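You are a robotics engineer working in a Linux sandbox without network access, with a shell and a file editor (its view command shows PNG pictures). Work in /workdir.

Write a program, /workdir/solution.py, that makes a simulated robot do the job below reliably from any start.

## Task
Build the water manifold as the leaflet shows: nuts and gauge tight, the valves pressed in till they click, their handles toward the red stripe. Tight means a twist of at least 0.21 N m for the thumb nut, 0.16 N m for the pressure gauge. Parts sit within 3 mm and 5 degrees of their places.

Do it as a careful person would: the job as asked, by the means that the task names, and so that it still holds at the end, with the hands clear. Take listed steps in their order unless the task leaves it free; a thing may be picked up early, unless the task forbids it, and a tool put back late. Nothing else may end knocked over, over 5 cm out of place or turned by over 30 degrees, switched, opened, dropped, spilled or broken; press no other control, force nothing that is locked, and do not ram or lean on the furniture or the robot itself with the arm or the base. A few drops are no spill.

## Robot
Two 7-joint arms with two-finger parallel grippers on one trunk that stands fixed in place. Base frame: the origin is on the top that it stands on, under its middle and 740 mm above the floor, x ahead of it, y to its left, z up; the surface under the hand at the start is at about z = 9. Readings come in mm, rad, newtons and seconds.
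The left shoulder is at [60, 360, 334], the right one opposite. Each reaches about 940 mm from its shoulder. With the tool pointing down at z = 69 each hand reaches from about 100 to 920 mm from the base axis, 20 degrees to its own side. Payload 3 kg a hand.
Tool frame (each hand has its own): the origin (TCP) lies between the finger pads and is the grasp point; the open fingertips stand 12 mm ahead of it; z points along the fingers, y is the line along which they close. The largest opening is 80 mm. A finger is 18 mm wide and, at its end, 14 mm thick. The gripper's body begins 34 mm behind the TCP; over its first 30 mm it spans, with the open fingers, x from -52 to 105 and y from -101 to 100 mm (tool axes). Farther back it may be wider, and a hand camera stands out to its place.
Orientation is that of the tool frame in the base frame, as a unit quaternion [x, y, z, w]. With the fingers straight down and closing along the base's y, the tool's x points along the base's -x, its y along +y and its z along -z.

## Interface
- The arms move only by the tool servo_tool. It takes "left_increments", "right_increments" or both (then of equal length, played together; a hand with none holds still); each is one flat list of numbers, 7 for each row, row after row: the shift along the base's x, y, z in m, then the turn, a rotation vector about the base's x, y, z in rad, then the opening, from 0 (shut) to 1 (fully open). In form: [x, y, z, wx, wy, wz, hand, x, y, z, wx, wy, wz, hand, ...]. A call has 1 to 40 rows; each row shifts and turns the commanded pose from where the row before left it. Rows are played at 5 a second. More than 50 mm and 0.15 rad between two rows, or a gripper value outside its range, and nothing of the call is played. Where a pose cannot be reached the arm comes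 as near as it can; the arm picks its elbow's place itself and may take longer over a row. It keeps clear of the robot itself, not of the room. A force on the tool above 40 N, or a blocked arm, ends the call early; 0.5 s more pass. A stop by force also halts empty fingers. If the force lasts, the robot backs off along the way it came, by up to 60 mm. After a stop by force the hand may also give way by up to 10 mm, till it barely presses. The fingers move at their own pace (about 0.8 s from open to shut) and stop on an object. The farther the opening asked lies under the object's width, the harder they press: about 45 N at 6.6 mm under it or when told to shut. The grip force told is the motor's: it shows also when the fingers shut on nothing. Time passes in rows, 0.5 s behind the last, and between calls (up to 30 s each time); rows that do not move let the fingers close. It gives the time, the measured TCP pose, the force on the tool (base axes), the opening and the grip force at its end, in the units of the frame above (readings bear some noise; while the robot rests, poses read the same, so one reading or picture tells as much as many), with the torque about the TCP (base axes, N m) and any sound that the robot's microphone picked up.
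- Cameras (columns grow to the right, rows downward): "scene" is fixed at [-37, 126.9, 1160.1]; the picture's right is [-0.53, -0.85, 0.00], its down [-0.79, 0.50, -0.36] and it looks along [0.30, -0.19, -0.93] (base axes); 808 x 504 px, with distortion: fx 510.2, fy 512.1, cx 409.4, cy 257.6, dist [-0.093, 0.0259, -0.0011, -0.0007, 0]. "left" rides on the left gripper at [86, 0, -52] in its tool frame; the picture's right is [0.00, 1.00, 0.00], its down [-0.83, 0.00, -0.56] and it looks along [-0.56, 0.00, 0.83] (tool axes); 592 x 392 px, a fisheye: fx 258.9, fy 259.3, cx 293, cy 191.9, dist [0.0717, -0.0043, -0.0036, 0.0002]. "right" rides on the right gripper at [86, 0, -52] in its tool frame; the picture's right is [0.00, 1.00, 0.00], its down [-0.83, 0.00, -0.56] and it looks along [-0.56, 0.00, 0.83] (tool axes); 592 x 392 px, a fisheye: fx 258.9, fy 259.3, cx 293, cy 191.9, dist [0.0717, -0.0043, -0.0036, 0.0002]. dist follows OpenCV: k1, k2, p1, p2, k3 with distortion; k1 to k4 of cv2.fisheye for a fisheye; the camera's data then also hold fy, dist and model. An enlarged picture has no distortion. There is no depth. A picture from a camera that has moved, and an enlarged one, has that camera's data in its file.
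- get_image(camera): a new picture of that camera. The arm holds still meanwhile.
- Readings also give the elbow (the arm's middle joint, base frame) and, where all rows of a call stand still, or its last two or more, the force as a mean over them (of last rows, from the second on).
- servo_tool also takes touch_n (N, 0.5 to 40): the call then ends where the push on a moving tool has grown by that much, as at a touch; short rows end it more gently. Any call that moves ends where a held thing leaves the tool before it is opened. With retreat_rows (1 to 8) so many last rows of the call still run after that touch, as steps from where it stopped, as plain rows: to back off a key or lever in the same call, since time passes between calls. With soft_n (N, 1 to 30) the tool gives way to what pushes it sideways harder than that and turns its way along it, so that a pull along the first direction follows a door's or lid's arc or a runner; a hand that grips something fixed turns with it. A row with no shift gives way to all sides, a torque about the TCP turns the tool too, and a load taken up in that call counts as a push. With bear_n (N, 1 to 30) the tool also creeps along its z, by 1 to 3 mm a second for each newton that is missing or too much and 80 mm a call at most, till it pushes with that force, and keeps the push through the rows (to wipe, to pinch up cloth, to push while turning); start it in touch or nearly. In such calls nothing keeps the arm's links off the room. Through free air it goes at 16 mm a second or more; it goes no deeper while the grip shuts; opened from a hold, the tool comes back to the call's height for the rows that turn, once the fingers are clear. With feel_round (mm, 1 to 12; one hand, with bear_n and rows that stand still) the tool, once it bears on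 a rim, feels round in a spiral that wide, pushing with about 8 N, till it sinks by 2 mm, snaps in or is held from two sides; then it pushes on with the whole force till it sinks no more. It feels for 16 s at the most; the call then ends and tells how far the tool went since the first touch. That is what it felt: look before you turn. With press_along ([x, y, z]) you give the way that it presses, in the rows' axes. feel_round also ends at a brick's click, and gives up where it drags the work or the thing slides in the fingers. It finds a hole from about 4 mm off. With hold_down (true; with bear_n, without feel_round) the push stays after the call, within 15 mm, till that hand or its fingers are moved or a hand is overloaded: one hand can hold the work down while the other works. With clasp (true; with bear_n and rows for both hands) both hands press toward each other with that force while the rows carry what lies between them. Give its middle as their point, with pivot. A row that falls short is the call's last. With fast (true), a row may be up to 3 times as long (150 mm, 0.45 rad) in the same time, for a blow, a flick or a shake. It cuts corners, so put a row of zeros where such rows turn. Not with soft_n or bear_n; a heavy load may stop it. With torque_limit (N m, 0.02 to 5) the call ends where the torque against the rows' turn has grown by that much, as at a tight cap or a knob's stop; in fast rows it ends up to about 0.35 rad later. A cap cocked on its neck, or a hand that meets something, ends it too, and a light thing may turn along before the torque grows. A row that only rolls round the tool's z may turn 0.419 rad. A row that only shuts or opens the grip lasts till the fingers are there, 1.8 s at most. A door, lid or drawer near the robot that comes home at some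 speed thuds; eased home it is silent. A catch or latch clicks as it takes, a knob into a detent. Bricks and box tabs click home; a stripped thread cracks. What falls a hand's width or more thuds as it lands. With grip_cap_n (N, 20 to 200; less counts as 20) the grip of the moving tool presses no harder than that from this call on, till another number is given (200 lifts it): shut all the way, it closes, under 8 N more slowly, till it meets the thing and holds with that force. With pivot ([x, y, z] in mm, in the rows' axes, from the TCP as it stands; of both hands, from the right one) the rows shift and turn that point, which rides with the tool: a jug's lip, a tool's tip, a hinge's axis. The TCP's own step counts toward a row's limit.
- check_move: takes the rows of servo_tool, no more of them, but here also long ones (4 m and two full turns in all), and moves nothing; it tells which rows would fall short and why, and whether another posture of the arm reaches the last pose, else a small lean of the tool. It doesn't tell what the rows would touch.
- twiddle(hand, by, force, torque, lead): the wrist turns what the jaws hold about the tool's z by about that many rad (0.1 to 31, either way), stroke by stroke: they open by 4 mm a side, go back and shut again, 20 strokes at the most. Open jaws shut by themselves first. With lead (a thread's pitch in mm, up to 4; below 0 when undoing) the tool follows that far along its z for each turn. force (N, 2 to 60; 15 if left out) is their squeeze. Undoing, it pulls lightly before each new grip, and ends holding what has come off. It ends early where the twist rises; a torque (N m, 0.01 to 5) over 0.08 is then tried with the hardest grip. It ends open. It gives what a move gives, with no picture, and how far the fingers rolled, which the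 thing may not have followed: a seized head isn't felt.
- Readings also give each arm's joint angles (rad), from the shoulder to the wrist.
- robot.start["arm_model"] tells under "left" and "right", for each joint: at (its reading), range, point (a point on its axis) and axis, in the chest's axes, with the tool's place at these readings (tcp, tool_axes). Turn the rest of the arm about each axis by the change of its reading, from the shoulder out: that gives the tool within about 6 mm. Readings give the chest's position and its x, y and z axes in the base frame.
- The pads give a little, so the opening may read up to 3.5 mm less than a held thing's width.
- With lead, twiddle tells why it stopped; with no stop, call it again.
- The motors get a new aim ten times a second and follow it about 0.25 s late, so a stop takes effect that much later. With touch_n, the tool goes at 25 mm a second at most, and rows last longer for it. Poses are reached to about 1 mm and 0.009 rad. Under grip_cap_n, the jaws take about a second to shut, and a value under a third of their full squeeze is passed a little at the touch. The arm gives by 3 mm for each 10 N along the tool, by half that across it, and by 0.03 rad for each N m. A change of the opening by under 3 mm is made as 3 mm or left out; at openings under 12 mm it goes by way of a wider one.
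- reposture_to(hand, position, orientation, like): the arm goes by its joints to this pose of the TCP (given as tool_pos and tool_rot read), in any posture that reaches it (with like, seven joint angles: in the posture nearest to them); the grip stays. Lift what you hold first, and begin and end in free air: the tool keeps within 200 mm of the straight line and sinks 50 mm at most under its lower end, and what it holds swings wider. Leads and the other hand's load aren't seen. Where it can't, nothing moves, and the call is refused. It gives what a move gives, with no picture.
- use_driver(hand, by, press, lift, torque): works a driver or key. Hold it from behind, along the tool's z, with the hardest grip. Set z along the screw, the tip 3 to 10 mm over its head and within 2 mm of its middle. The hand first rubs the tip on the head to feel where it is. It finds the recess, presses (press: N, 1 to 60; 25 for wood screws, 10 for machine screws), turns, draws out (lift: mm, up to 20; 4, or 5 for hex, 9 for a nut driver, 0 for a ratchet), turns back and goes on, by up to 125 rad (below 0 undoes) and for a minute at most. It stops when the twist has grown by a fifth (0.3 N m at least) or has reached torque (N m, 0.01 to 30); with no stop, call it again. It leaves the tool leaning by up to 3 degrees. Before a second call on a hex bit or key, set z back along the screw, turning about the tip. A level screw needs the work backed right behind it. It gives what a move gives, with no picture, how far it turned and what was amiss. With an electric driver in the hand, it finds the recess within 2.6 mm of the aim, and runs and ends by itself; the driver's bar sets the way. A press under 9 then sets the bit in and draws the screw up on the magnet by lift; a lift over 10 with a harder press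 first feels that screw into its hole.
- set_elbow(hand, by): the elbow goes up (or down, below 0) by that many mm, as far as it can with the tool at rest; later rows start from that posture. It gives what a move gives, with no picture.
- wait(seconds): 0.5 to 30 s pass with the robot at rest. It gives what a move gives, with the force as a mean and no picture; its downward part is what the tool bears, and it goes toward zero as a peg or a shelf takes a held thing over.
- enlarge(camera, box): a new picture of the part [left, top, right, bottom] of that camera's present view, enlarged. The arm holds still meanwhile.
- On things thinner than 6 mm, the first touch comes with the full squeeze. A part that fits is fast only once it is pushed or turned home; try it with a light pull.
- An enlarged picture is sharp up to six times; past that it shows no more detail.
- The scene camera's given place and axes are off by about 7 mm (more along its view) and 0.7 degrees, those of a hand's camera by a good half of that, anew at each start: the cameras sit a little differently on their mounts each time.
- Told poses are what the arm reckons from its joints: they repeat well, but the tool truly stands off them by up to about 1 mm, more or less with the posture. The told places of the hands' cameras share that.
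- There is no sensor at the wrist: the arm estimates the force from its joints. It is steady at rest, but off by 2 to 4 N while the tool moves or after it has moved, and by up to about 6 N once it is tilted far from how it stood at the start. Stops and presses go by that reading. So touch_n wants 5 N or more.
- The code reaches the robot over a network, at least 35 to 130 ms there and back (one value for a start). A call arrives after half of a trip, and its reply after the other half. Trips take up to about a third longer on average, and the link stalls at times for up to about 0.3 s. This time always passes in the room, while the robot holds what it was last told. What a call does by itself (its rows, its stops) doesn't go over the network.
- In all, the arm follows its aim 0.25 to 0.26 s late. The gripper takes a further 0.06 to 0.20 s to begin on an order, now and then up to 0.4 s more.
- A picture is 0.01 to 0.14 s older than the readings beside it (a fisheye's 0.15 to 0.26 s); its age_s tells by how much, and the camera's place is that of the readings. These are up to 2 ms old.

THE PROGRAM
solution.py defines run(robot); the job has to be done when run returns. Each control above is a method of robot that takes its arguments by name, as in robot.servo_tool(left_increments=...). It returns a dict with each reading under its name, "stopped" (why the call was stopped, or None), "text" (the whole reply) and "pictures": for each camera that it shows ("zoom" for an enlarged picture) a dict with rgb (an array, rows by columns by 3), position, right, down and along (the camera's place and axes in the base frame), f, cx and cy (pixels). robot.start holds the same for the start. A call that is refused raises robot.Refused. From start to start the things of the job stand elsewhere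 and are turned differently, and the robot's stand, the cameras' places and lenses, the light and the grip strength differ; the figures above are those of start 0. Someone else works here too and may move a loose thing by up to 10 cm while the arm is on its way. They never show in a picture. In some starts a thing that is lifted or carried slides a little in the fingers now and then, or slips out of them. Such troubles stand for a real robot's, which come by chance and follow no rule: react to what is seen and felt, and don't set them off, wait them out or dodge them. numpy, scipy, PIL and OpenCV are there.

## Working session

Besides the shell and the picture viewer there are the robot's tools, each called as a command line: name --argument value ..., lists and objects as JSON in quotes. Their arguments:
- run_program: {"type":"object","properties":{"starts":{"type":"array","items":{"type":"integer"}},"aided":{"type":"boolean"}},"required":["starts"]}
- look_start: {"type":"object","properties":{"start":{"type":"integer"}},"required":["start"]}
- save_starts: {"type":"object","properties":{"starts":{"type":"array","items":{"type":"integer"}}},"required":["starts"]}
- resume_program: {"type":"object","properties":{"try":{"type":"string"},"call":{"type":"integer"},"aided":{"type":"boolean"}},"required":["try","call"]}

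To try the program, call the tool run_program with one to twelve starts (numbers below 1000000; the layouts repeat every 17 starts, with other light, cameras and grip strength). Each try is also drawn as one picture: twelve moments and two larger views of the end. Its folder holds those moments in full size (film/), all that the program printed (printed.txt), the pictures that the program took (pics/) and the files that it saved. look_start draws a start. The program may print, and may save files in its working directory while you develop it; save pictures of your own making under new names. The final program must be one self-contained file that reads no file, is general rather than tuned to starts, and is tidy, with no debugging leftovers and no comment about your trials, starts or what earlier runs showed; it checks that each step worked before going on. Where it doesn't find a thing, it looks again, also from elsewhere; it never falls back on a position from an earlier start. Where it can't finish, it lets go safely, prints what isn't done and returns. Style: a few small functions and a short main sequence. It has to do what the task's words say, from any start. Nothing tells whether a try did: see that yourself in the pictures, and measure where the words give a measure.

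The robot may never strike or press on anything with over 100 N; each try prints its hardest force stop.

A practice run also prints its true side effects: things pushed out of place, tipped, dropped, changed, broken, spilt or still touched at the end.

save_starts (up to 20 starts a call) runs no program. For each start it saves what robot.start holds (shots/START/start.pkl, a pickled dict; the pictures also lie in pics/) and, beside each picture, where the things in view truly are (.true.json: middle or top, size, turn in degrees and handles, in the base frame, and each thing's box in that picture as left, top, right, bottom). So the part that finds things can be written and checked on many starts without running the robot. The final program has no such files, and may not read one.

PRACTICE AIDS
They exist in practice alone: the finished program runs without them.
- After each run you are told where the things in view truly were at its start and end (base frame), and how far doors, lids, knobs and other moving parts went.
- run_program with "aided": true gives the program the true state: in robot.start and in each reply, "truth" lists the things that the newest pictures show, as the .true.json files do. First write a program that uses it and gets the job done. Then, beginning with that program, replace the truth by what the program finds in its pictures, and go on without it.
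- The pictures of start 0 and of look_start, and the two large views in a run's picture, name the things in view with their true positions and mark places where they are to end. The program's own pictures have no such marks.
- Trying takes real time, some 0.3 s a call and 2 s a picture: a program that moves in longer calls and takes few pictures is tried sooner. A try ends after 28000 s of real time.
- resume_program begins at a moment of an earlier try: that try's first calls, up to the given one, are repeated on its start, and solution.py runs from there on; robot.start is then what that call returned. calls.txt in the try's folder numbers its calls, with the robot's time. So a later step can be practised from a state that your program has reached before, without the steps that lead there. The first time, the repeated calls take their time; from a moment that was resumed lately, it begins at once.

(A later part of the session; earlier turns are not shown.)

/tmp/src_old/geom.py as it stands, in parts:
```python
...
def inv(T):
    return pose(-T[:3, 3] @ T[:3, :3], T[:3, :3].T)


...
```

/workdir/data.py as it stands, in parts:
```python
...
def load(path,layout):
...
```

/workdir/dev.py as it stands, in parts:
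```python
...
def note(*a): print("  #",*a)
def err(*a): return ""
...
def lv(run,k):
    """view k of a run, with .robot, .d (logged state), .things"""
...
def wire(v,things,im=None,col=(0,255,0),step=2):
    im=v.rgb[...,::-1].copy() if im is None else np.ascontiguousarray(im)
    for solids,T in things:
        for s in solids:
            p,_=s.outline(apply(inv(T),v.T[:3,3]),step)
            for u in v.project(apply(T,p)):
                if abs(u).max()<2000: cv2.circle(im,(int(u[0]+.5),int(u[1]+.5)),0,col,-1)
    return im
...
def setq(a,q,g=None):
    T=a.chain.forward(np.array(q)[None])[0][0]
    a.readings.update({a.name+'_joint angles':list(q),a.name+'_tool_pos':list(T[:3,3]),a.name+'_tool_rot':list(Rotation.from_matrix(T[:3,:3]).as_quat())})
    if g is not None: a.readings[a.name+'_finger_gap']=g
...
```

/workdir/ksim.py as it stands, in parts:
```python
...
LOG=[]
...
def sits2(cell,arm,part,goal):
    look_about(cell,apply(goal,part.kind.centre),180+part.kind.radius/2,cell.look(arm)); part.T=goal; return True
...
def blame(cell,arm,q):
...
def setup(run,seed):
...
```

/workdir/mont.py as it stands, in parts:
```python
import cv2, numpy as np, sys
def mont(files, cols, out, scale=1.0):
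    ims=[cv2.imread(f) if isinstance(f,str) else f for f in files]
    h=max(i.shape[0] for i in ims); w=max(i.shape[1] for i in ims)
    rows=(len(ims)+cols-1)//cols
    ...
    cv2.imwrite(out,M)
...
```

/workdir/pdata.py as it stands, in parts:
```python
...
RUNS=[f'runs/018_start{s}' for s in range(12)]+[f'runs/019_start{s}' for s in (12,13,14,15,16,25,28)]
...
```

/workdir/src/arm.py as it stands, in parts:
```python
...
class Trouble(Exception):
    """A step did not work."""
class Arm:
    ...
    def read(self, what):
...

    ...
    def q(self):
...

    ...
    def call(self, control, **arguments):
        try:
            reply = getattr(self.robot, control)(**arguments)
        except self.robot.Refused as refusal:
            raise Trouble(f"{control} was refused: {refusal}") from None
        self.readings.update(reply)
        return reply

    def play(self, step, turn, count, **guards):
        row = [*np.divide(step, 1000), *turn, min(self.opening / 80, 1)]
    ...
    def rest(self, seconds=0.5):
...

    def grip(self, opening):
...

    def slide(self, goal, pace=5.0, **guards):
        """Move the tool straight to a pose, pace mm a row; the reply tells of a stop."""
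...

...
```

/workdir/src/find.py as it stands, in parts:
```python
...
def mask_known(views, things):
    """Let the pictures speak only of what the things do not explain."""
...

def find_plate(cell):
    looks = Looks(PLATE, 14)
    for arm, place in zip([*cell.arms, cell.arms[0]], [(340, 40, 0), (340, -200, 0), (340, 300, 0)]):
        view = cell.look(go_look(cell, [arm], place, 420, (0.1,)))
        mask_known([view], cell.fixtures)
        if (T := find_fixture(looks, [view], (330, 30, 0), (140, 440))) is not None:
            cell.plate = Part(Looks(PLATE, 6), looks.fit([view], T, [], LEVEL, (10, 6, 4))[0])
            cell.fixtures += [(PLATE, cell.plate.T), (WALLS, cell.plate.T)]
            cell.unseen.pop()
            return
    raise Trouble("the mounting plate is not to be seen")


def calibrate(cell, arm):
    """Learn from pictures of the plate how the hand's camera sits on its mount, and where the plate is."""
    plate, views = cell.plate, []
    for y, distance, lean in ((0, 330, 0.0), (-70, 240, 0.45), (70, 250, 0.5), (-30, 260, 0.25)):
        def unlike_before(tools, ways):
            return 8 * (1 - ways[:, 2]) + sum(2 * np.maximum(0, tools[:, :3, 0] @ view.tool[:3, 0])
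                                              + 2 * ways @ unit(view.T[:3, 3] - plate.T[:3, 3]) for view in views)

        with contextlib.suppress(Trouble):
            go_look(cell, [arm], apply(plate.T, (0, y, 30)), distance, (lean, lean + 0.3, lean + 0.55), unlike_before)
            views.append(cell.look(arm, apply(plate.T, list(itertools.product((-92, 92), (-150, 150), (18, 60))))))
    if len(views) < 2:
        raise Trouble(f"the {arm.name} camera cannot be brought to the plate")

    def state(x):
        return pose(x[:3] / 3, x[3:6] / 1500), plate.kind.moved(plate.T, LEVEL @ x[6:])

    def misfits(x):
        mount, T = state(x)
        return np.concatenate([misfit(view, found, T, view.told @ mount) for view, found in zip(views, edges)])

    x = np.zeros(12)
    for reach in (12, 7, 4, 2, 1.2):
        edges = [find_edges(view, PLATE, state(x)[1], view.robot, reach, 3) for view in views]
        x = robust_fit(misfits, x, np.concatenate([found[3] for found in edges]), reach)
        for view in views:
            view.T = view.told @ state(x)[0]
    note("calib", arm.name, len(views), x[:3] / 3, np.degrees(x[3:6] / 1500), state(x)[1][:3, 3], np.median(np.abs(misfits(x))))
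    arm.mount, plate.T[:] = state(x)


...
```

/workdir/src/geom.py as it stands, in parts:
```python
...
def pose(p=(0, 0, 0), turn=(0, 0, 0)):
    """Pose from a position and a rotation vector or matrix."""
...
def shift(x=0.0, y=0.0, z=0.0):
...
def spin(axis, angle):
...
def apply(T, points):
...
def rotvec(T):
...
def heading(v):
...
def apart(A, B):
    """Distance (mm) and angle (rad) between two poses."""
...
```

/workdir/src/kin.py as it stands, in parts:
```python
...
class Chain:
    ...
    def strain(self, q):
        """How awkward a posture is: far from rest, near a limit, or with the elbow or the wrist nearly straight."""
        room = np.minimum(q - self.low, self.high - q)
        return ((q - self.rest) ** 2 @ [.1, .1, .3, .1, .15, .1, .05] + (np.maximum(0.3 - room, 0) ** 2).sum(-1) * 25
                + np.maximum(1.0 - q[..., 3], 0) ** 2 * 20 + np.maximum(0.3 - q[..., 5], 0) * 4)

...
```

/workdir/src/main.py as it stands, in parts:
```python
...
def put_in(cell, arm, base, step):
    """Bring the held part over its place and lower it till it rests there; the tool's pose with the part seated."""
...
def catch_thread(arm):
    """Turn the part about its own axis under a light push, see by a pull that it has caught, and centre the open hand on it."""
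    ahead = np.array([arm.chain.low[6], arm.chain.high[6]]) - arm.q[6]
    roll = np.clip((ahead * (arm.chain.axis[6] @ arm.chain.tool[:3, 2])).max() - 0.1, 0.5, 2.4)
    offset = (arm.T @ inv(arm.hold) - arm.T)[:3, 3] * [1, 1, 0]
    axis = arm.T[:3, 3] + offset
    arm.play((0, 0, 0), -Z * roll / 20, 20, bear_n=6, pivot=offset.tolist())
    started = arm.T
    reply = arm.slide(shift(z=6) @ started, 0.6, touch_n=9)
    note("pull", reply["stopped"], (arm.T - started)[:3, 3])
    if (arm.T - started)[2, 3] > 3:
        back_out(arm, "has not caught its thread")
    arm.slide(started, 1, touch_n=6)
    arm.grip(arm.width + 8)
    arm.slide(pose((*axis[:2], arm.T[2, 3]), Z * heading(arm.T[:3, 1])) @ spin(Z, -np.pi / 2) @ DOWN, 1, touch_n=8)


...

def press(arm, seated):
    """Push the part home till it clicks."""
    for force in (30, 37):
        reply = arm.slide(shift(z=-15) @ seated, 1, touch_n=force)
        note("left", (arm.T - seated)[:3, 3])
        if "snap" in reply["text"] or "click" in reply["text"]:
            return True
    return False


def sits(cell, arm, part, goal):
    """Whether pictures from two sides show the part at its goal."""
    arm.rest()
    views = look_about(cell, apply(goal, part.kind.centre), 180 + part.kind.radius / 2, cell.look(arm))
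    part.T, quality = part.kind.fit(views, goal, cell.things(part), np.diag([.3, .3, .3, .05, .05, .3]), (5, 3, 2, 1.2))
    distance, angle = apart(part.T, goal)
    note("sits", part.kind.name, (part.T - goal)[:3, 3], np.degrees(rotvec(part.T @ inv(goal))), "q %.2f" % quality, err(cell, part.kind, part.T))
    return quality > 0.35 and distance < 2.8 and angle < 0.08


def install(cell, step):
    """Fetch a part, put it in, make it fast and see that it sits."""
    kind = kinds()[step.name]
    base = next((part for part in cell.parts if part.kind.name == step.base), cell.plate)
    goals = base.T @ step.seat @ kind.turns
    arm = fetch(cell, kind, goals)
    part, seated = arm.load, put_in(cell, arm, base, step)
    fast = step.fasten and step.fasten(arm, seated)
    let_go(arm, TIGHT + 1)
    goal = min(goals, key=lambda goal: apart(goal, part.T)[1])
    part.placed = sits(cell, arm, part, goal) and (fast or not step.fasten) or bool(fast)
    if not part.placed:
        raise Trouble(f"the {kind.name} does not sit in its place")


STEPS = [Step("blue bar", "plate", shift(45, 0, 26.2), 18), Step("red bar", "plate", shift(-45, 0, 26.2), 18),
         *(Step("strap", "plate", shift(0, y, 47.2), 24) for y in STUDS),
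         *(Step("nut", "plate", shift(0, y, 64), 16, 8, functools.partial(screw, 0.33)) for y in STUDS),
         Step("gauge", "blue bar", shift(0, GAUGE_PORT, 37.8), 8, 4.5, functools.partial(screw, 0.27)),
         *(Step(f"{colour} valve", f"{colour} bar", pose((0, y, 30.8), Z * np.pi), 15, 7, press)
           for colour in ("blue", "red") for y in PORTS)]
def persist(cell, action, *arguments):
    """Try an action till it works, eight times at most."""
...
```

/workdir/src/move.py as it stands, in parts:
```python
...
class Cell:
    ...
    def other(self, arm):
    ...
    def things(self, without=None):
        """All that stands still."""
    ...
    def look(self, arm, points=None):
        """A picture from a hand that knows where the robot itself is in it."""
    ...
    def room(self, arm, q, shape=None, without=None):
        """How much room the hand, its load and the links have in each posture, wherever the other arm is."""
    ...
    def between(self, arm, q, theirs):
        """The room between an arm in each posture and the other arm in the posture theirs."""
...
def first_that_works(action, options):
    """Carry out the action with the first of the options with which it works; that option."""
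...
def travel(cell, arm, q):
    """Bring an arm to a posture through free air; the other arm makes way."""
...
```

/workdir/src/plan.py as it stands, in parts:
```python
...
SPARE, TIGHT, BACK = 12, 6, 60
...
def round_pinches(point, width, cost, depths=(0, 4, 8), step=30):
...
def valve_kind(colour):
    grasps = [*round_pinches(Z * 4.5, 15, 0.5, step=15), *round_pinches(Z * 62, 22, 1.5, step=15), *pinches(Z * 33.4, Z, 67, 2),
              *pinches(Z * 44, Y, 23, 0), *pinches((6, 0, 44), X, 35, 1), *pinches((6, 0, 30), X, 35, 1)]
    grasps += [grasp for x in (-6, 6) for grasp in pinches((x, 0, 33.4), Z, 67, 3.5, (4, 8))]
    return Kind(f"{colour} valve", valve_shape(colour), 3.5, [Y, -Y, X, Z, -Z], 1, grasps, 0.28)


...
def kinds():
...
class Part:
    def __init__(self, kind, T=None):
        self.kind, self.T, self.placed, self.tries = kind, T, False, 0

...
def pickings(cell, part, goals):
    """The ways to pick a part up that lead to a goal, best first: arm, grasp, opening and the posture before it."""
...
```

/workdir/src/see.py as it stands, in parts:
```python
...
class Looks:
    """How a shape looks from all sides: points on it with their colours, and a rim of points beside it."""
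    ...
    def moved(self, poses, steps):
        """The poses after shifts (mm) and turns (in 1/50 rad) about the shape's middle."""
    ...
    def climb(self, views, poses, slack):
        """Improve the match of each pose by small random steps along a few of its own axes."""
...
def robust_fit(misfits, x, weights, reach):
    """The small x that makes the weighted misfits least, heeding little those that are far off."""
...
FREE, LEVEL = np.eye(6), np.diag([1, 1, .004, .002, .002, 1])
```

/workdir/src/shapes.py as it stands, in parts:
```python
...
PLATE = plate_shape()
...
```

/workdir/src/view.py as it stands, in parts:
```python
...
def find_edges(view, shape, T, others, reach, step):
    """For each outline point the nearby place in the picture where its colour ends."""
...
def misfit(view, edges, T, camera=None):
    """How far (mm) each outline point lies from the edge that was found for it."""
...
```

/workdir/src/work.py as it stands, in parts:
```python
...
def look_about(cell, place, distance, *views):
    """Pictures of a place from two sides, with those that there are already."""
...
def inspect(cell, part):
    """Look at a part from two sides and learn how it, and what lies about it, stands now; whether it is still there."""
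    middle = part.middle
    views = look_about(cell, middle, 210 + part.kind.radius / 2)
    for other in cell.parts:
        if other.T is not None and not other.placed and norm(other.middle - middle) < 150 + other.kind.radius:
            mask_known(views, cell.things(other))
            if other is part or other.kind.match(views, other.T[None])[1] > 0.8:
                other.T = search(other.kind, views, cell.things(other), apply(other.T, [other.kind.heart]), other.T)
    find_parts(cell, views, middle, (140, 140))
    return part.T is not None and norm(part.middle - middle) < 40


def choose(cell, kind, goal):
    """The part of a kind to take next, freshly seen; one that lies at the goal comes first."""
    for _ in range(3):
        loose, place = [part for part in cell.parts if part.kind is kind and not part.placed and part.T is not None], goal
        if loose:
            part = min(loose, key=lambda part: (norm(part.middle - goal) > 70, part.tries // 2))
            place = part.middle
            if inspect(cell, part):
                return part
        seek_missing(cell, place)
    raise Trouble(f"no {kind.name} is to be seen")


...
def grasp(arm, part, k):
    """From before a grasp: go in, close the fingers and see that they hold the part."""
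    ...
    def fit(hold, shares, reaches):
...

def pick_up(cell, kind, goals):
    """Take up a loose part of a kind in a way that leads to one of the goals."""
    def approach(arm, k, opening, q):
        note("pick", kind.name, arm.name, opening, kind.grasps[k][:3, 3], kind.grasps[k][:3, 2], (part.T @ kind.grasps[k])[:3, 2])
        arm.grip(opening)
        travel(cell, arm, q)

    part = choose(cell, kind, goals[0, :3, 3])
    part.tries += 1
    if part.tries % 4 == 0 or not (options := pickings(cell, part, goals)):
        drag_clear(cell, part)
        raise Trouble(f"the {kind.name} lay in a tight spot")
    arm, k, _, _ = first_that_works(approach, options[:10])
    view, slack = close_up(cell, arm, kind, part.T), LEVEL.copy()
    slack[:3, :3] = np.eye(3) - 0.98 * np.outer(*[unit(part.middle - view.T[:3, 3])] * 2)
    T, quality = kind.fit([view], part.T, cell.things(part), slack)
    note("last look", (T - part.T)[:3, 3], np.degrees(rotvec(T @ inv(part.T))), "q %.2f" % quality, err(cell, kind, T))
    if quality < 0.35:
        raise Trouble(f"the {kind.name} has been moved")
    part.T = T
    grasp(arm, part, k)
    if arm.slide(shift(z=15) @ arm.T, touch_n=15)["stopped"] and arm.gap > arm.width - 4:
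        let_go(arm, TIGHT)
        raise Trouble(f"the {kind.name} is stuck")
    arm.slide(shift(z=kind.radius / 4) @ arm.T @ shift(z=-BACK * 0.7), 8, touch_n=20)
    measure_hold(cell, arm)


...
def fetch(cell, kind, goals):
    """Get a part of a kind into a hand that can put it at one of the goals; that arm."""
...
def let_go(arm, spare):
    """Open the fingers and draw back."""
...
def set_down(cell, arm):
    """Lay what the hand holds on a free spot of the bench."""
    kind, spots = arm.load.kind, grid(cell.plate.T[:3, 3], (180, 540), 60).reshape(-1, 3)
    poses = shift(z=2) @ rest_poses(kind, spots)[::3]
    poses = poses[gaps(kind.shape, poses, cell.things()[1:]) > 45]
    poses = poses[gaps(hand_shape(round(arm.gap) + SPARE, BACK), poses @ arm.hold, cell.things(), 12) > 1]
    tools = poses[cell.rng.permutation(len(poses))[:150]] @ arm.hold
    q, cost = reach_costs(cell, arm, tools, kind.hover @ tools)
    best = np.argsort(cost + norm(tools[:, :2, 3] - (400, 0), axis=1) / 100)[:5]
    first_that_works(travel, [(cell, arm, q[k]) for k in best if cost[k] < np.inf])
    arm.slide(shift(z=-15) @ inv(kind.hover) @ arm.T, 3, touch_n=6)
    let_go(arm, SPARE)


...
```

```bash
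cd /workdir; for d in runs/024_* runs/022_* runs/019_*; do grep -h "# calib" $d/log.txt | awk -v d=$(basename $d) '{printf "%s %s n=%s %.2f | ", (NR==1?d:""), $3, $4, $NF} END{print ""}'; done; head -42 runs/024_start11/log.txt | cut -c1-120 | grep "enlarg\|get_im"
```

```text
024_start0 left n=4 0.27 |  right n=4 0.26 | 
024_start1 left n=4 0.32 |  right n=4 0.26 | 
024_start10 left n=4 0.34 |  right n=4 0.35 | 
024_start11 left n=4 1.21 |  right n=4 0.30 | 
024_start12 left n=4 0.39 |  right n=4 0.25 | 
024_start14 left n=4 0.33 |  right n=4 0.33 | 
024_start15 left n=4 0.31 |  right n=4 0.25 | 
024_start16 left n=4 0.29 |  right n=4 0.34 | 
024_start3 left n=4 0.26 |  right n=4 0.28 | 
024_start4 left n=4 0.32 |  right n=4 0.29 | 
024_start5 left n=4 0.26 |  right n=4 0.26 | 
024_start9 left n=4 0.29 |  right n=4 0.28 | 
022_start0 left n=4 0.29 |  right n=4 0.25 | 
022_start1 left n=4 0.30 |  right n=4 0.28 | 
022_start11 left n=4 0.33 |  right n=4 0.33 | 
022_start12 left n=4 0.33 |  right n=4 0.25 | 
022_start13 left n=4 0.25 |  right n=4 0.31 | 
022_start14 left n=4 0.32 |  right n=4 0.31 | 
022_start2 left n=4 0.27 |  right n=4 0.24 | 
022_start3 left n=4 0.28 |  right n=4 0.28 | 
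022_start6 left n=4 0.32 |  right n=4 0.25 | 
022_start7 left n=4 0.34 |  right n=4 0.28 | 
022_start8 left n=4 0.32 |  right n=4 0.29 | 
022_start9 left n=4 0.26 |  right n=4 0.31 | 
019_start12 left n=4 0.38 |  right n=4 0.26 | 
019_start13 left n=4 0.28 |  right n=4 0.28 | 
019_start14 left n=4 0.35 |  right n=4 0.30 | 
019_start15 left n=4 0.31 |  right n=4 0.26 | 
019_start16 left n=4 0.31 |  right n=4 0.28 | 
019_start25 left n=4 0.25 |  right n=4 0.30 | 
019_start28 left n=4 0.33 |  right n=4 0.35 | 
4 6s/6 L get_im   [335.4  20.3 340.8] F [ 0.7 -2.5 -1.7] gap 80.1 0
7 10s/11 L enlarg {'box': [159, 7, 429, 310]}  [369.7 275.  276.5] F [ 0.7 -1.1 -1.7] gap 80.1 1
10 16s/16 L enlarg {'box': [66, 0, 406, 262]}  [400.6 284.6 180.5] F [ 1.2 -1.7 -1.6] gap 80.1 2
13 20s/20 L enlarg {'box': [193, 0, 533, 216]}  [388.  326.8 184.7] F [ 0.5 -1.4  0.3] gap 80.1 3
16 27s/27 L enlarg {'box': [143, 0, 483, 317]}  [349.9 297.5 214. ] F [ 1.3 -1.  -0.3] gap 80.1 4
20 33s/33 R enlarg {'box': [141, 24, 444, 294]}  [385.4 286.3 276.2] F [ 0.9  0.8 -1. ] gap 80.1 5
24 38s/38 R enlarg {'box': [140, 20, 443, 336]}  [331.4 224.3 192.9] F [ 0.5  0.2 -0.4] gap 80.1 6
29 46s/46 R enlarg {'box': [170, 0, 510, 277]}  [369.5 365.  200.7] F [ 0.1 -0.8 -0.8] gap 80.1 7
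32 50s/50 R enlarg {'box': [110, 0, 427, 287]}  [337.3 275.9 213.1] F [ 1.  -0.1 -0.2] gap 80.1 8
38 61s/62 L get_im   [ 283.2 -154.4  296.6] F [-0.4 -0.2 -1. ] gap 80.1 9
43 70s/70 R get_im   [479.5 -97.5 296.3] F [ 0.6 -0.3  1.5] gap 80.1 10
49 78s/78 L get_im   [504.  105.5 296.5] F [ 0.3 -1.7 -0.5] gap 80.1 11
52 81s/81 L get_im   [232.5 105.1 296.5] F [ 1.6  0.7 -1.7] gap 80.1 12
```

```bash
cd /workdir && export OMP_NUM_THREADS=1 OPENBLAS_NUM_THREADS=1 && cat > c1.py <<'EOF'
from dev import *
import time
def calib(views,T0,reaches=(12,7,4,2,1.2)):
    K=Looks(PLATE,6)
    def state(x): return pose(x[:3]/3,x[3:6]/1500),K.moved(T0,LEVEL@x[6:])
    def misfits(x):
        m,T=state(x); return np.concatenate([misfit(v,f,T,v.told@m) for v,f in zip(views,edges)])
    x=np.zeros(12)
    for v in views: v.T=v.told
    for reach in reaches:
        edges=[find_edges(v,PLATE,state(x)[1],v.robot,reach,3) for v in views]
        x=robust_fit(misfits,x,np.concatenate([f[3] for f in edges]),reach)
        for v in views: v.T=v.told@state(x)[0]
    return x,state(x)[1],np.median(np.abs(misfits(x)))
if __name__=='__main__':
    run='runs/024_start11'; V=[lv(run,k) for k in (1,2,3,4)]; T0=V[0].d['plate']; print(T0[:3,3],np.degrees(heading(T0[:3,0])))
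    t=time.time(); x,T,m=calib(V,T0); print(x[:3]/3,T[:3,3],m,time.time()-t)
    x,T,m=calib(V,T); print('again',x[:3]/3,T[:3,3],m)
    x,T,m=calib(V,T0,(20,12,7,4,2,1.2)); print('wider',x[:3]/3,T[:3,3],m)
    for v in V: v.T=v.told
    mask_known(V,V[0].fixed[:4]); L=Looks(PLATE,14); t=time.time(); T1=L.climb(V,T0[None],LEVEL)[0]; print('climb',T1[:3,3],time.time()-t)
    x,T,m=calib(V,T1); print('from climb',x[:3]/3,T[:3,3],m)
    for v in V: v.T=v.told
    cv2.imwrite('a.png',np.vstack([np.hstack([cv2.resize(wire(v,[(PLATE,T0)]),(480,400)) for v in V[k:k+2]]) for k in (0,2)]))
EOF
python3 c1.py
```

```text
[341.57 323.04  -0.02] 0.4076957180851704
[-2.61  5.62  1.01] [340.4  312.85  -0.03] 1.2069480734495124 0.6264984607696533
again [0.65 6.07 6.72] [339.61 309.87  -0.03] 0.32237696458809906
wider [0.57 6.04 6.75] [339.63 309.89  -0.02] 0.3199778622643747
climb [336.34 304.     0.11] 0.09154319763183594
from climb [9.23 9.06 2.28] [338.56 308.65   0.12] 1.0545347703236545
```

```bash
cd /workdir && export OMP_NUM_THREADS=1 OPENBLAS_NUM_THREADS=1 && cat > a_.py <<'EOF'
from c1 import *
rng=np.random.default_rng(0)
RS={'old':(12,7,4,2,1.2),'A':(20,12,7,4,2,1.2),'B':(20,14,10,7,7,4,4,2,1.2)}
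bad={k:0 for k in RS}; n=0
for s in (0,1,3,4,5,9,10,11,12,14,15,16):
    run=f'runs/024_start{s}'; Tt=pickle.load(open(run+'/s0.pkl','rb'))['plate']
    allv=[lv(run,k) for k in range(12)]; zo=[v for v in allv if v.dist is None]
    for h in ('left','right'):
        V=[v for v in zo if v.d['h']==h][:4]
        for rep in range(3):
            a=rng.uniform(0,6.3); T0=shift(*(14*np.array([np.cos(a),np.sin(a)])))@Tt@spin(Z,rng.normal()*.015); n+=1
            for k,R in RS.items():
                x,T,m=calib(V,T0,R)
                if m>.45 or norm((T-Tt)[:3,3])>2: bad[k]+=1; print(s,h,k,'%.2f'%m,(T-Tt)[:3,3],flush=True) if k!='old' else 0
    print(s,'mounts',[pickle.load(open(run+'/s0.pkl','rb'))['arms'][i][0][:3,3] for i in (0,1)])
print(n,bad)
EOF
timeout 560 python3 a_.py
```

```text
0 mounts [array([ 0.37, -1.45,  2.  ]), array([0.94, 1.16, 4.13])]
1 mounts [array([ 2.71, -1.53, -2.09]), array([-0.06, -0.5 ,  3.3 ])]
3 mounts [array([-2.11, -1.49,  3.92]), array([ -1.4 ,  -4.  , -12.97])]
4 mounts [array([ 3.23, -2.02, -0.06]), array([ 3.62, -1.93,  7.2 ])]
5 mounts [array([-3.35,  1.76,  7.21]), array([ 1.23, -0.44,  1.04])]
9 mounts [array([-0.23, -0.77, -4.88]), array([-0.95, -0.6 , -1.85])]
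10 mounts [array([ 3.39, -5.79, -3.7 ]), array([ 2.85,  0.57, -7.81])]
11 left A 1.13 [-1.9  -3.51 -0.  ]
11 mounts [array([-2.61,  5.62,  1.01]), array([-0.77, -0.09, -5.11])]
12 mounts [array([-2.07, -1.47, -9.23]), array([ 5.2 ,  1.03, -4.8 ])]
14 mounts [array([-1.15, -0.38, -2.51]), array([-0.82,  1.97,  2.58])]
15 mounts [array([ 2.61, -1.69, -2.02]), array([-0.7 ,  2.44, -3.08])]
16 mounts [array([-1.76, -1.11, -5.52]), array([-4.73, -1.97, -3.77])]
72 {'old': 52, 'A': 1, 'B': 0}
```

```bash
cd /workdir && cat > ed.py <<'EOF'
def sub(f,a,b):
    f='/workdir/'+f; s=open(f).read(); assert s.count(a)==1,(f,a,s.count(a)); open(f,'w').write(s.replace(a,b))
EOF
python3 - <<'EOF'
from ed import sub
sub('src/find.py','for reach in (12, 7, 4, 2, 1.2):','for reach in (20, 14, 10, 7, 7, 4, 4, 2, 1.2):')
sub('src/find.py','''    arm.mount, plate.T[:] = state(x)
''','''    if np.median(np.abs(misfits(x))) > 0.7:
        raise Trouble(f"the pictures of the {arm.name} camera do not fit the plate")
    arm.mount, plate.T[:] = state(x)
''')
sub('src/find.py','''    find_plate(cell)
    for arm in cell.arms:
        calibrate(cell, arm)
''','''    persist(cell, find_plate)
    for arm in cell.arms:
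        persist(cell, calibrate, arm)
''')
sub('src/arm.py','''        self.readings.update(reply)
''','''        self.readings.update(reply)
        if self.load and (sounds := re.findall("heard: (snap|click|pop)", reply["text"])):
            self.load.clicked = sounds[-1] != "pop"
''')
sub('src/plan.py','''self.kind, self.T, self.placed, self.tries = kind, T, False, 0''','''self.kind, self.T, self.step, self.clicked = kind, T, None, False
        self.tries = self.checks = 0''')
sub('src/plan.py','round_pinches(Z * 62, 22, 1.5, step=15)','round_pinches(Z * 62, 22, 4, step=15)')
sub('src/work.py','not other.placed and','not other.step and')
sub('src/work.py','not part.placed and','not part.step and')
sub('src/work.py','''def pick_up(cell, kind, goals):
    """Take up a loose part of a kind in a way that leads to one of the goals."""
    def approach(arm, k, opening, q):
        note("pick", kind.name, arm.name, opening, kind.grasps[k][:3, 3], kind.grasps[k][:3, 2], (part.T @ kind.grasps[k])[:3, 2])
        arm.grip(opening)
        travel(cell, arm, q)

''','''def approach(cell, options):
    """Bring an opened hand before the first of the grasps that it can get to; the arm and that grasp."""
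    def go(arm, k, opening, q):
        arm.grip(opening)
        travel(cell, arm, q)

    return first_that_works(go, options[:10])[:2]


def pick_up(cell, kind, goals):
    """Take up a loose part of a kind in a way that leads to one of the goals."""
''')
sub('src/work.py','''    arm, k, _, _ = first_that_works(approach, options[:10])
''','''    arm, k = approach(cell, options)
    note("pick", kind.name, arm.name, arm.opening, kind.grasps[k][:3, 3], kind.grasps[k][:3, 2], (part.T @ kind.grasps[k])[:3, 2])
''')
sub('src/work.py','''    first_that_works(travel, [(cell, arm, q[k]) for k in best if cost[k] < np.inf])
    arm.slide(shift(z=-15) @ inv(kind.hover) @ arm.T, 3, touch_n=6)
''','''    with contextlib.suppress(Trouble):
        first_that_works(travel, [(cell, arm, q[k]) for k in best if cost[k] < np.inf])
    arm.slide(shift(z=-5 - apply(arm.T @ inv(arm.hold), kind.corners)[:, 2].min()) @ arm.T, 3, touch_n=6)
''')
s=open('src/main.py').read()
a=s.index('def press(arm'); b=s.index('STEPS = [')
s=s[:a]+'''def press(arm, seated):
    """Push the part home till it clicks."""
    for force in (30, 37):
        if not arm.load.clicked:
            arm.slide(shift(z=-15) @ seated, 1, touch_n=force)
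            note("left", (arm.T - seated)[:3, 3])
    return arm.load.clicked or (arm.T - seated)[2, 3] < 3


def square_up(part, goals):
    """The goal nearest to a part; the part is taken to stand square over it."""
    goal = min(goals, key=lambda goal: apart(goal, part.T)[1])
    part.T = shift(z=max(0, (part.T - goal)[2, 3])) @ goal
    return goal


def grip_in_place(cell, part, goals):
    """Grip a part that stands in its place, which turns it square; the arm and its pose with the part seated."""
    goal = square_up(part, goals)
    arm, k = approach(cell, [way for way in pickings(cell, part, goals) if part.kind.grasps[way[1], 2, 2] < -0.96])
    note("again", part.kind.name, arm.name, arm.opening, part.kind.grasps[k][:3, 3], part.kind.grasps[k][:3, 2])
    part.step = None
    grasp(arm, part, k)
    return arm, goal @ arm.hold


def deviation(cell, arm, part, goals):
    """How far (mm, rad) pictures from two sides show the part off its goal."""
    goal = square_up(part, goals)
    arm.rest()
    views = look_about(cell, part.middle, 180 + part.kind.radius / 2, cell.look(arm))
    part.T, quality = part.kind.fit(views, part.T, cell.things(part), np.diag([.3, .3, .3, .05, .05, .3]), (5, 3, 2, 1.2))
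    note("sits", part.kind.name, (part.T - goal)[:3, 3], np.degrees(rotvec(part.T @ inv(goal))), "q %.2f" % quality, err(cell, part.kind, part.T))
    return apart(part.T, goal) if quality > 0.35 else (np.inf, np.inf)


def install(cell, step):
    """Fetch a part and put it in, or grip the one that stands there again; make it fast and see that it sits."""
    kind = kinds()[step.name]
    base = next((part for part in cell.parts if part.kind.name == step.base), cell.plate)
    goals = base.T @ step.seat @ kind.turns
    if part := next((part for part in cell.parts if part.step is step), None):
        arm, seated = grip_in_place(cell, part, goals)
    else:
        arm = fetch(cell, kind, goals)
        part, seated = arm.load, put_in(cell, arm, base, step)
    fast = step.fasten and step.fasten(arm, seated)
    let_go(arm, TIGHT + 1)
    part.step, part.checks = step, part.checks + bool(fast)
    distance, angle = deviation(cell, arm, part, goals)
    if step.fasten and not fast or (distance > 2.8 or angle > 0.045) and part.checks < 3:
        part.step = step if fast or step.fasten and distance < 12 else None
        raise Trouble(f"the {kind.name} does not sit in its place")


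'''+s[b:]
s=s.replace('20, bear_n=6, pivot=offset.tolist())','20, bear_n=6, pivot=offset.tolist(), torque_limit=0.2)')
open('src/main.py','w').write(s)
EOF
head -20 src/geom.py; grep -n "placed" *.py src/*.py | cut -c1-140; cat ksim.py | cut -c1-220
```

```text
import contextlib
import dataclasses
import functools
import itertools
import math

import cv2
import numpy as np
from numpy.linalg import inv, norm
from scipy import ndimage
from scipy.optimize import least_squares
from scipy.spatial import ConvexHull
from scipy.spatial.transform import Rotation

# ---------------------------------------------------------------- poses (4x4, mm)

X, Y, Z = np.eye(3)


def pose(p=(0, 0, 0), turn=(0, 0, 0)):
dev.py:67:        cell.parts.append(Part(kinds()[n],T)); cell.parts[-1].placed=pl; cell.parts[-1].tries=1
dev.py:71:            c=[p for p in cell.parts if p.kind.name==d['load'] and not p.placed]
devlog.py:29:       plate=self.plate and self.plate.T,parts=[(p.kind.name,p.T,p.placed) for p in self.parts]),open('v%03d.pkl'%(len(_VIEWS)-
devlog.py:34:    S=dict(n=_N[0],plate=cell.plate.T,fix=[T for _,T in cell.fixtures[4:]],parts=[(p.kind.name,p.T,p.placed) for p in cell.part
devlog.py:45:        cell.parts.append(Part(kinds()[n],T)); cell.parts[-1].placed=pl
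kfail.py:5:    for p,(n,T,pl) in zip(cell.parts,S['parts']): p.T,p.placed,p.tries=T,pl,1
kfail.py:15:        if part.kind is kind and not part.placed:
ksim.py:84:                if attempt==0: pickle.dump(dict(run=run,parts=[(p.kind.name,p.T,p.placed) for p in cell.parts],q=[a.q for a in ce
ksim.py:88:            pickle.dump(dict(run=run,parts=[(p.kind.name,p.T,p.placed) for p in cell.parts],q=[a.q for a in cell.arms],step=i),op
ksim.py:90:            p=[p for p in cell.parts if p.kind.name==st.name and not p.placed][0]; p.T=goals_of(cell,st)[0]; p.placed=True
solution.py:793:    """Bring the best placed of the arms to where its camera looks at a point; that arm."""
solution.py:1041:        self.kind, self.T, self.placed, self.tries = kind, T, False, 0
solution.py:1169:        if other.T is not None and not other.placed and norm(other.middle - middle) < 150 + other.kind.radius:
solution.py:1180:        loose, place = [part for part in cell.parts if part.kind is kind and not part.placed and part.T is not None], goal
solution.py:1475:    part.placed = sits(cell, arm, part, goal) and (fast or not step.fasten) or bool(fast)
solution.py:1476:    if not part.placed:
solution.py:1545:       plate=self.plate and self.plate.T,parts=[(p.kind.name,p.T,p.placed) for p in self.parts]),open('v%03d.pkl'%(len(_VIE
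solution.py:1550:    S=dict(n=_N[0],plate=cell.plate.T,fix=[T for _,T in cell.fixtures[4:]],parts=[(p.kind.name,p.T,p.placed) for p in cell.
solution.py:1561:        cell.parts.append(Part(kinds()[n],T)); cell.parts[-1].placed=pl
t1.py:12:    part=arm.load; part.T=arm.T@inv(arm.hold); part.placed=True
t2.py:10:    part=arm.load; part.T=arm.T@inv(arm.hold); part.placed=True
tl.py:10:    part=arm.load; part.T=arm.T@inv(arm.hold); part.placed=True
src/move.py:148:    """Bring the best placed of the arms to where its camera looks at a point; that arm."""
"""offline kinematic run of the planner with perfect perception"""
from pdata import *
import dev,time,collections
RES={r:p for r,H,p in pickle.load(open('/workdir/p1.pkl','rb'))}
LOG=[]
dev.note=lambda *a:LOG.append(' '.join(str(x) for x in a))
def fake_call(self,control,**k):
    cell=self.cell; cell.n[control]+=1
    if control=='reposture_to':
        q=np.array(k['like']); o=cell.other(self)
        d=np.linalg.norm(self.chain.links(np.linspace(self.q,q,15))[1:,8,None]-o.chain.links(o.q[None])[0,:9],axis=2).min()
        if d<196: cell.n['refused']+=1; raise Trouble('refused')
        setq(self,q)
    if control=='servo_tool':
        rows=np.reshape(k[self.name+'_increments'],(-1,7)); T=self.T; q=self.q[None]
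        for r in rows:
            T=T.copy(); T[:3,3]+=r[:3]*1000; T[:3,:3]=cv2.Rodrigues(r[3:6])[0]@T[:3,:3]
        lo,hi=self.chain.low,self.chain.high; self.chain.low,self.chain.high=lo-.02,hi+.02
        q,ok=self.chain.follow(T[None],q,8); self.chain.low,self.chain.high=lo,hi
        if not ok[0]: cell.n['short']+=1; LOG.append('SHORT')
        g=rows[-1,6]*80
        if g==0: g=self.width if self.load else getattr(self,'expect',0)
        setq(self,q[0],g)
    return dict(stopped='twist' if control=='twiddle' else None,text='snap')
Arm.call=fake_call
class V:
    def __init__(s,arm): s.T=arm.T@arm.camera
Cell.look=lambda self,arm,points=None:V(arm)
Looks.fit=lambda self,views,T,*a,**k:(T,1.0)
Looks.match=lambda self,views,T:(np.ones(1),np.ones(1))
dev.mask_known=lambda *a:None
dev.find_parts=lambda *a:None
dev.search=lambda kind,views,others,places,*known:known[0]
_grasp=dev.grasp
def g2(arm,part,k): arm.expect=part.kind.widths[k]; _grasp(arm,part,k)
dev.grasp=g2
def fast(arm,seated): arm.slide(seated); return True
for st in STEPS:
    if st.fasten: st.fasten=fast
def sits2(cell,arm,part,goal):
    look_about(cell,apply(goal,part.kind.centre),180+part.kind.radius/2,cell.look(arm)); part.T=goal; return True
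dev.sits=sits2
def blame(cell,arm,q):
    other=cell.other(arm); q=q[None]; tool=arm.chain.forward(q)[0]; links=arm.chain.links(q); theirs=other.chain.links(other.q[None])[0]; sh=arm.shape(SWAY)
    out=why(cell,sh,tool,cell.things()+[(BALL,pose(p)) for p in [arm.chain.point[1],*links[0,2:6]]],6)+' |o '+why(cell,arm.shape(),tool,other.body(other.q)[:1],6)+' |f '+why(cell,sh,tool,[other.foot]+[(BALL,pose(p)) for 
    D=np.linalg.norm(links[0,:9,None]-theirs[:9],axis=2)
    if D.min()<206: out+=' links%s %.0f'%(np.array(np.unravel_index(D.argmin(),D.shape)),D.min())
    for solids,T in cell.things()+other.body(other.q)[:1]:
        for j,solid in enumerate(solids):
            g=solid.height(apply(inv(T),links[0,2:])).max(1)-LINK_RADIUS
            if T is not arm.foot[1] and g.min()<6: out+=' L%d-%s%d:%.0f'%(g.argmin()+2,tname(cell,solids),j,g.min())
    return out
_fw=dev.swing_to
def fw(cell,arm,goal):
    try: _fw(cell,arm,goal)
    except Trouble as e:
        r=cell.room_now(arm,np.array([arm.q,goal])); cell.n['noway']+=1
        LOG.append(f'NOWAY {e} {sys._getframe(1).f_code.co_name} rooms {r} from {arm.T[:3,3]} to {arm.chain.forward(goal[None])[0][0][:3,3]} q {goal} other {cell.other(arm).q} A: {blame(cell,arm,arm.q)} B: {blame(cell,ar
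        raise
dev.swing_to=fw
_ftw=dev.first_that_works
def ftw(action,options):
    try: return _ftw(action,options)
    except Trouble: LOG.append(f'EXHAUSTED {sys._getframe(1).f_code.co_name} {len(options)}'); raise
dev.first_that_works=ftw
def setup(run,seed):
    cell,_=empty_cell(run); cell.n=collections.Counter(); rng=np.random.default_rng(seed); cell.rng=np.random.default_rng(seed)
    for a in cell.arms: a.cell=cell
    for p,(n,T) in zip(cell.parts,RES[run]): p.T=T
    for p in cell.parts if seed else []:
        for _ in range(20):
            if p.kind.name=='nut' or abs(p.T[2,2])<.98 and abs(p.T[2,2])>.1: break
            c=p.middle*[1,1,0]; T=pose(c+[*rng.uniform(-70,70,2),0])@spin(Z,rng.uniform(-.5,.5))@pose(-c)@p.T
            if gaps(p.kind.shape,T,cell.things(p)[1:])[0]>12 and apply(T,p.kind.centre)[0]>100 and abs(apply(T,p.kind.centre)[1]-cell.plate.T[1,3])<720: p.T=T; break
    return cell
def one(job):
    run,seed=job; t0=time.time(); LOG.clear(); cell=setup(run,seed); out=[]
    for i,st in enumerate(STEPS):
        n=len(LOG); errs=[]
        for attempt in range(4):
            try: install(cell,st); break
            except Trouble as e:
                errs.append(str(e)[-11:]); LOG.append(f'TROUBLE {i} '+str(e))
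                if attempt==0: pickle.dump(dict(run=run,parts=[(p.kind.name,p.T,p.placed) for p in cell.parts],q=[a.q for a in cell.arms],step=i),open(f'/tmp/fail_{run.split("start")[1]}_{seed}_{i}.pkl','wb'))
                with contextlib.suppress(Trouble): recover(cell,keep=attempt%2==0)
        else:
            out.append(f'FAIL {i} {st.name} {errs}')
            pickle.dump(dict(run=run,parts=[(p.kind.name,p.T,p.placed) for p in cell.parts],q=[a.q for a in cell.arms],step=i),open(f'/tmp/fail_{run.split("start")[1]}_{seed}_{i}.pkl','wb'))
            for a in cell.arms: a.load=None
            p=[p for p in cell.parts if p.kind.name==st.name and not p.placed][0]; p.T=goals_of(cell,st)[0]; p.placed=True
            continue
        h=sum(l.startswith('taker') for l in LOG[n:])
        if errs or h>('valve' in st.name): out.append(f'{i}:{st.name} h{h} {errs or ""}')
    print(run[14:],seed,'%.0fs'%(time.time()-t0),'swings',cell.n['reposture_to'],'noway',cell.n['noway'],'ref',cell.n['refused'],'short',cell.n['short'],out,flush=True)
    open(f'/tmp/ksim_{run.split("start")[1]}_{seed}.txt','w').write('\n'.join(LOG))
if __name__=='__main__':
    import multiprocessing as mp
    seed=int(sys.argv[1]); runs=[r for r in RUNS[:17] if len(sys.argv)<3 or r.split('start')[1] in sys.argv[2:]]
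    with mp.Pool(2) as P: P.map(one,[(r,seed) for r in runs],1)
```

```bash
cd /workdir && export OMP_NUM_THREADS=1 OPENBLAS_NUM_THREADS=1 && sed -i 's/^import math$/import math\nimport re/' src/geom.py && python3 - <<'EOF'
from ed import sub
sub('src/main.py','''    goal = square_up(part, goals)
    arm, k = approach''','''    goal, part.tries = square_up(part, goals), part.tries + 1
    arm, k = approach''')
EOF
sed -i 's/p\.T,p\.placed)/p.T,bool(p.step))/g; s/\.placed/.step/g' dev.py devlog.py ksim.py kfail.py && python3 - <<'EOF'
from ed import sub
sub('ksim.py','''def sits2(cell,arm,part,goal):
    look_about(cell,apply(goal,part.kind.centre),180+part.kind.radius/2,cell.look(arm)); part.T=goal; return True
dev.sits=sits2''','''def sits2(cell,arm,part,goals):
    part.T=square_up(part,goals); look_about(cell,part.middle,180+part.kind.radius/2,cell.look(arm))
    if 'valve' in part.kind.name and arm.width==22: LOG.append('ROUND'); return 0,.1
    return 0,0
dev.deviation=sits2''')
EOF
timeout 570 python3 ksim.py 0 1 3 9 12 16 11 10 5
```

```text
3 0 93s swings 165 noway 0 ref 0 short 1 ['7:blue valve h2 ']
1 0 144s swings 165 noway 0 ref 0 short 0 []
5 0 122s swings 186 noway 6 ref 0 short 0 ['8:blue valve h2 ', "12:red valve h1 ['n its place']"]
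10 0 75s swings 179 noway 0 ref 0 short 0 []
9 0 157s swings 166 noway 1 ref 0 short 1 ["1:red bar h0 ['no free way']", '2:strap h1 ', '9:blue valve h2 ']
11 0 74s swings 167 noway 0 ref 0 short 0 []
16 0 90s swings 192 noway 0 ref 0 short 0 ['6:gauge h1 ', '8:blue valve h2 ', '10:red valve h2 ']
12 0 209s swings 188 noway 2 ref 0 short 0 ["1:red bar h0 ['no free way', 'no free way']", '6:gauge h1 ', '10:red valve h2 ']
```

```bash
cd /workdir && grep -h -B4 -A3 "NOWAY" /tmp/ksim_9_0.txt /tmp/ksim_12_0.txt | cut -c1-420; grep -h NOWAY /tmp/ksim_5_0.txt | cut -c1-330 | head -4; grep -h -B3 -A1 SHORT /tmp/ksim_3_0.txt /tmp/ksim_9_0.txt | cut -c1-200
```

```text
pick red bar left 41 [ 0.  8. 20.] [ 0.  0. -1.] [-0. -0. -1.]
last look [0. 0. 0.] [-0.  0. -0.] q 1.00 
SHORT
hold red bar [0. 0. 0.] [-0. -0. -0.] q 1.00 
NOWAY the left arm has no free way travel rooms [59.53 24.58] from [248.73 678.93 120.13] to [294.44 317.76 129.71] q [-1.28  0.25  1.64  2.73  2.6  -0.49 -0.73] other [ 0.7  -0.5   0.    2.4   0.    1.24 -1.5 ] A:  |o  |f  B:  |o  |f 
TROUBLE 1 the left arm has no free way
hold red bar [ 0. -0.  0.] [-0.  0. -0.] q 1.00 
aim [0. 0. 0.] q 1.00
--
left [ 0. -0. -3.]
pick red bar left 41 [ 0.  8. 20.] [ 0.  0. -1.] [-0. -0. -1.]
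last look [0. 0. 0.] [ 0.  0. -0.] q 1.00 
hold red bar [ 0. -0. -0.] [ 0. -0.  0.] q 1.00 
NOWAY the left arm has no free way travel rooms [59.76 24.47] from [493.53 660.35 120.4 ] to [294.9  318.33 129.85] q [-1.29  0.25  1.64  2.73  2.59 -0.49 -0.73] other [ 0.7  -0.5   0.    2.4   0.    1.24  0.  ] A:  |o  |f  B:  |o  |f 
TROUBLE 1 the left arm has no free way
NOWAY the left arm has no free way travel rooms [59.76 24.47] from [493.53 660.35 120.4 ] to [294.9  318.33 129.85] q [-1.29  0.25  1.64  2.73  2.59 -0.49 -0.73] other [ 0.7  -0.5   0.    2.4   0.    1.24  0.  ] A:  |o  |f  B:  |o  |f 
TROUBLE 1 the left arm has no free way
pick red bar right 41 [ 0.  8. 20.] [ 0.  0. -1.] [-0.  0. -1.]
last look [0. 0. 0.] [ 0.  0. -0.] q 1.00 
NOWAY the right arm has no free way first_that_works rooms [14.06 10.38] from [ 129.04 -752.8   397.93] to [ 151.83 -107.25  497.65] q [ 1.22 -0.9   0.    2.4   0.    1.64  0.  ] other [ 1.13  0.29  0.04  2.05 -0.53  0.84 -1.32] A:  |o  |f  B:  |o  |f 
NOWAY the right arm has no free way first_that_works rooms [14.06 10.38] from [ 129.04 -752.8   397.93] to [ 144.25 -128.08  622.54] q [ 1.22 -0.8   0.    2.    0.    1.94  0.  ] other [ 1.13  0.29  0.04  2.05 -0.53  0.84 -1.32] A:  |o  |f  B:  |o  |f 
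NOWAY the right arm has no free way first_that_works rooms [14.06 10.38] from [ 129.04 -752.8   397.93] to [ 144.23 -128.17  622.54] q [ 1.22 -0.8   0.    2.    0.    1.94 -1.5 ] other [ 1.13  0.29  0.04  2.05 -0.53  0.84 -1.32] A:  |o  |f  B:  |o  |f 
NOWAY the right arm has no free way first_that_works rooms [14.06 13.37] from [ 129.04 -752.8   397.93] to [  59.76 -758.85  397.93] q [-1.57 -0.5   0.    2.4   0.    1.24  0.  ] other [ 1.13  0.29  0.04  2.05 -0.53  0.84 -1.32] A:  |o  |f  B:  |o  |f 
left [-0. -0. -3.]
pick red bar left 41 [ 0.  8. 20.] [ 0.    0.26 -0.97] [ 0.25  0.07 -0.97]
last look [0. 0. 0.] [-0.  0.  0.] q 1.00 
SHORT
hold red bar [-0. -0. -0.] [ 0. -0. -0.] q 1.00 
--
left [ 0. -0. -3.]
pick red bar left 41 [ 0.  8. 20.] [ 0.  0. -1.] [-0. -0. -1.]
last look [0. 0. 0.] [-0.  0. -0.] q 1.00 
SHORT
hold red bar [0. 0. 0.] [-0. -0. -0.] q 1.00 
```

```bash
cd /workdir && export OMP_NUM_THREADS=1 OPENBLAS_NUM_THREADS=1 && grep -n -B3 -A8 NOWAY /tmp/ksim_5_0.txt | cut -c1-300 | sed -n '1,4p;9,22p'; cat > a_.py <<'EOF'
from ksim import *
run=[r for r in RUNS if r.endswith('start5')][0]; cell=setup(run,0); L,R=cell.arms
print(cell.plate.T[:3,3])
setq(L,[1.13,0.29,0.04,2.05,-0.53,0.84,-1.32],40)
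for a in np.radians(np.arange(-90,91,20)):
    q=np.array([[a,l,0,b,0,np.pi-l-b,0] for l,b in ((-.5,2.4),(-.9,2.4),(-.8,2),(0,2.4),(-.3,2))])
    print(round(a,2),cell.room(R,q).round(),cell.between(R,q,L.q).round(),blame(cell,R,q[0]))
EOF
python3 a_.py
```

```text
85-hold blue valve [-0. -0.  0.] [-0. -0. -0.] q 1.00 
86-aim [0. 0. 0.] q 1.00
87-left [-0. -0.  4.]
88:NOWAY the right arm has no free way first_that_works rooms [14.06 10.38] from [ 129.04 -752.8   397.93] to [ 151.83 -107.25  497.65] q [ 1.22 -0.9   0.    2.4   0.    1.64  0.  ] other [ 1.13  0.29  0.04  2.05 -0.53  0.84 -1.32] A:  |o  |f  B:  |o  |f 
93:NOWAY the left arm has no room there travel rooms [69.64 -1.94] from [ 340.41 -165.65  208.73] to [ 266.57 -380.94  142.27] q [ 0.99  0.9   0.33  1.3   0.19  0.88 -1.45] other [-1.4  -0.5   0.    2.4   0.    1.24  0.  ] A:  |o  |f  B:  |o  |f  links[8 1] 198
94:NOWAY the left arm has no room there travel rooms [ 69.64 -32.59] from [ 340.41 -165.65  208.73] to [ 237.89 -420.22  160.52] q [1.19 1.18 0.18 0.67 0.22 1.33 1.44] other [-1.4  -0.5   0.    2.4   0.    1.24  0.  ] A:  |o  |f  B:  |o  |f  links[8 1] 167
95-pick blue valve right 27 [-2.07  7.73  4.5 ] [ 0.26 -0.97  0.  ] [-0.17  0.19 -0.97]
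96-last look [0. 0. 0.] [-0. -0. -0.] q 1.00 
97-hold blue valve [0. 0. 0.] [ 0.  0. -0.] q 1.00 
98-meet 23 [ 0.  0. 44.] [ 0.  0. -1.] [[  0.02   0.48  -0.88]
99- [398.9    9.43 189.12]]
100-hold blue valve [-0. -0.  0.] [ 0. -0. -0.] q 1.00 
101-taker sees [0. 0. 0.] [-0. -0.  0.] q 1.00 
102-hold blue valve [-0.  0.  0.] [0. 0. 0.] q 1.00 
[ 339.58 -190.08    0.12]
-1.57 [88. 51. 78. 70. 88.] [13. 13. 13. 13. 13.]  |o  |f 
-1.22 [88. 62. 88. 88. 88.] [8. 8. 8. 8. 8.]  |o  |f 
-0.87 [88. 88. 88. 88. 50.] [-8. -8. -8. -8. -8.]  |o  |f 
-0.52 [ 59.  88.  88.  88. -29.] [-6. -6. -6. -6. -6.]  |o  |f 
-0.17 [ 57.  86.  88.  88. -29.] [-3. -3. -3. -3. -3.]  |o  |f 
0.17 [ 57.  86.  88.  88. -29.] [1. 1. 1. 1. 1.]  |o  |f 
0.52 [ 59.  88.  88.  88. -29.] [-15.   3.   5. -53.   5.]  |o  |f h3-BALL0:-2.8
0.87 [88. 88. 88. 88. 54.] [ -75.    3.    8. -125.   -6.]  |o h3-other5:0.8 |f h2-BALL0:-15.5 h0-BALL0:-27.8 h2-BALL0:-63.0 h3-BALL0:0.3 h4-BALL0:13.5 h5-BALL0:-6.2 h0-BALL0:-5.8 h1-BALL0:6.6 h2-BALL0:-12.0 h3-BALL0:-23.6 h3-BALL0:-4.8 links[8 7] 180
1.22 [46. 38. 38. 50. 62.] [ -91.   11.   11. -138.  -81.]  |o  |f h2-BALL0:-14.1 h5-BALL0:-2.0 h0-BALL0:16.2 h2-BALL0:-71.3 h3-BALL0:-15.0 h4-BALL0:-61.0 h5-BALL0:-79.5 h1-BALL0:-37.5 h2-BALL0:-67.0 h3-BALL0:-36.4 h4-BALL0:-21.4 h5-BALL0:-24.8 h1-BALL0:11.8 h2-BALL0:8.2 links[8 6] 155
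1.57 [-50. -22.   0. -33. -33.] [-57.  13.  13. -41. -84.] h0-POLE2:-17.0 h2-POLE2:-50.0 h5-POLE2:-15.1 |o  |f h2-BALL0:-8.2 h5-BALL0:10.6 h2-BALL0:-44.7 h5-BALL0:10.3 h2-BALL0:-0.3 links[8 6] 193 L8-POLE2:-33
```

```bash
cd /workdir && sed -i 's/np.maximum(0.3 - q\[..., 5\], 0) \* 4)/np.maximum(0.3 - q[..., 5], 0) * 8)/' src/kin.py && cat build.sh none.py && ./build.sh none.py && python3 -c "import ast;ast.parse(open('solution.py').read())" && python3 -m pyflakes solution.py 2>/dev/null | head
```

```text
#!/bin/bash
# usage: build.sh [extra dev files]
cd /workdir
for f in geom shapes view see kin arm move find plan work main; do [ -f src/$f.py ] && cat src/$f.py; done > solution.py
for f in $([ $# -gt 0 ] && echo devlog.py) "$@"; do cat $f >> solution.py; done
python3 -c "import ast;ast.parse(open('/workdir/solution.py').read())"
```

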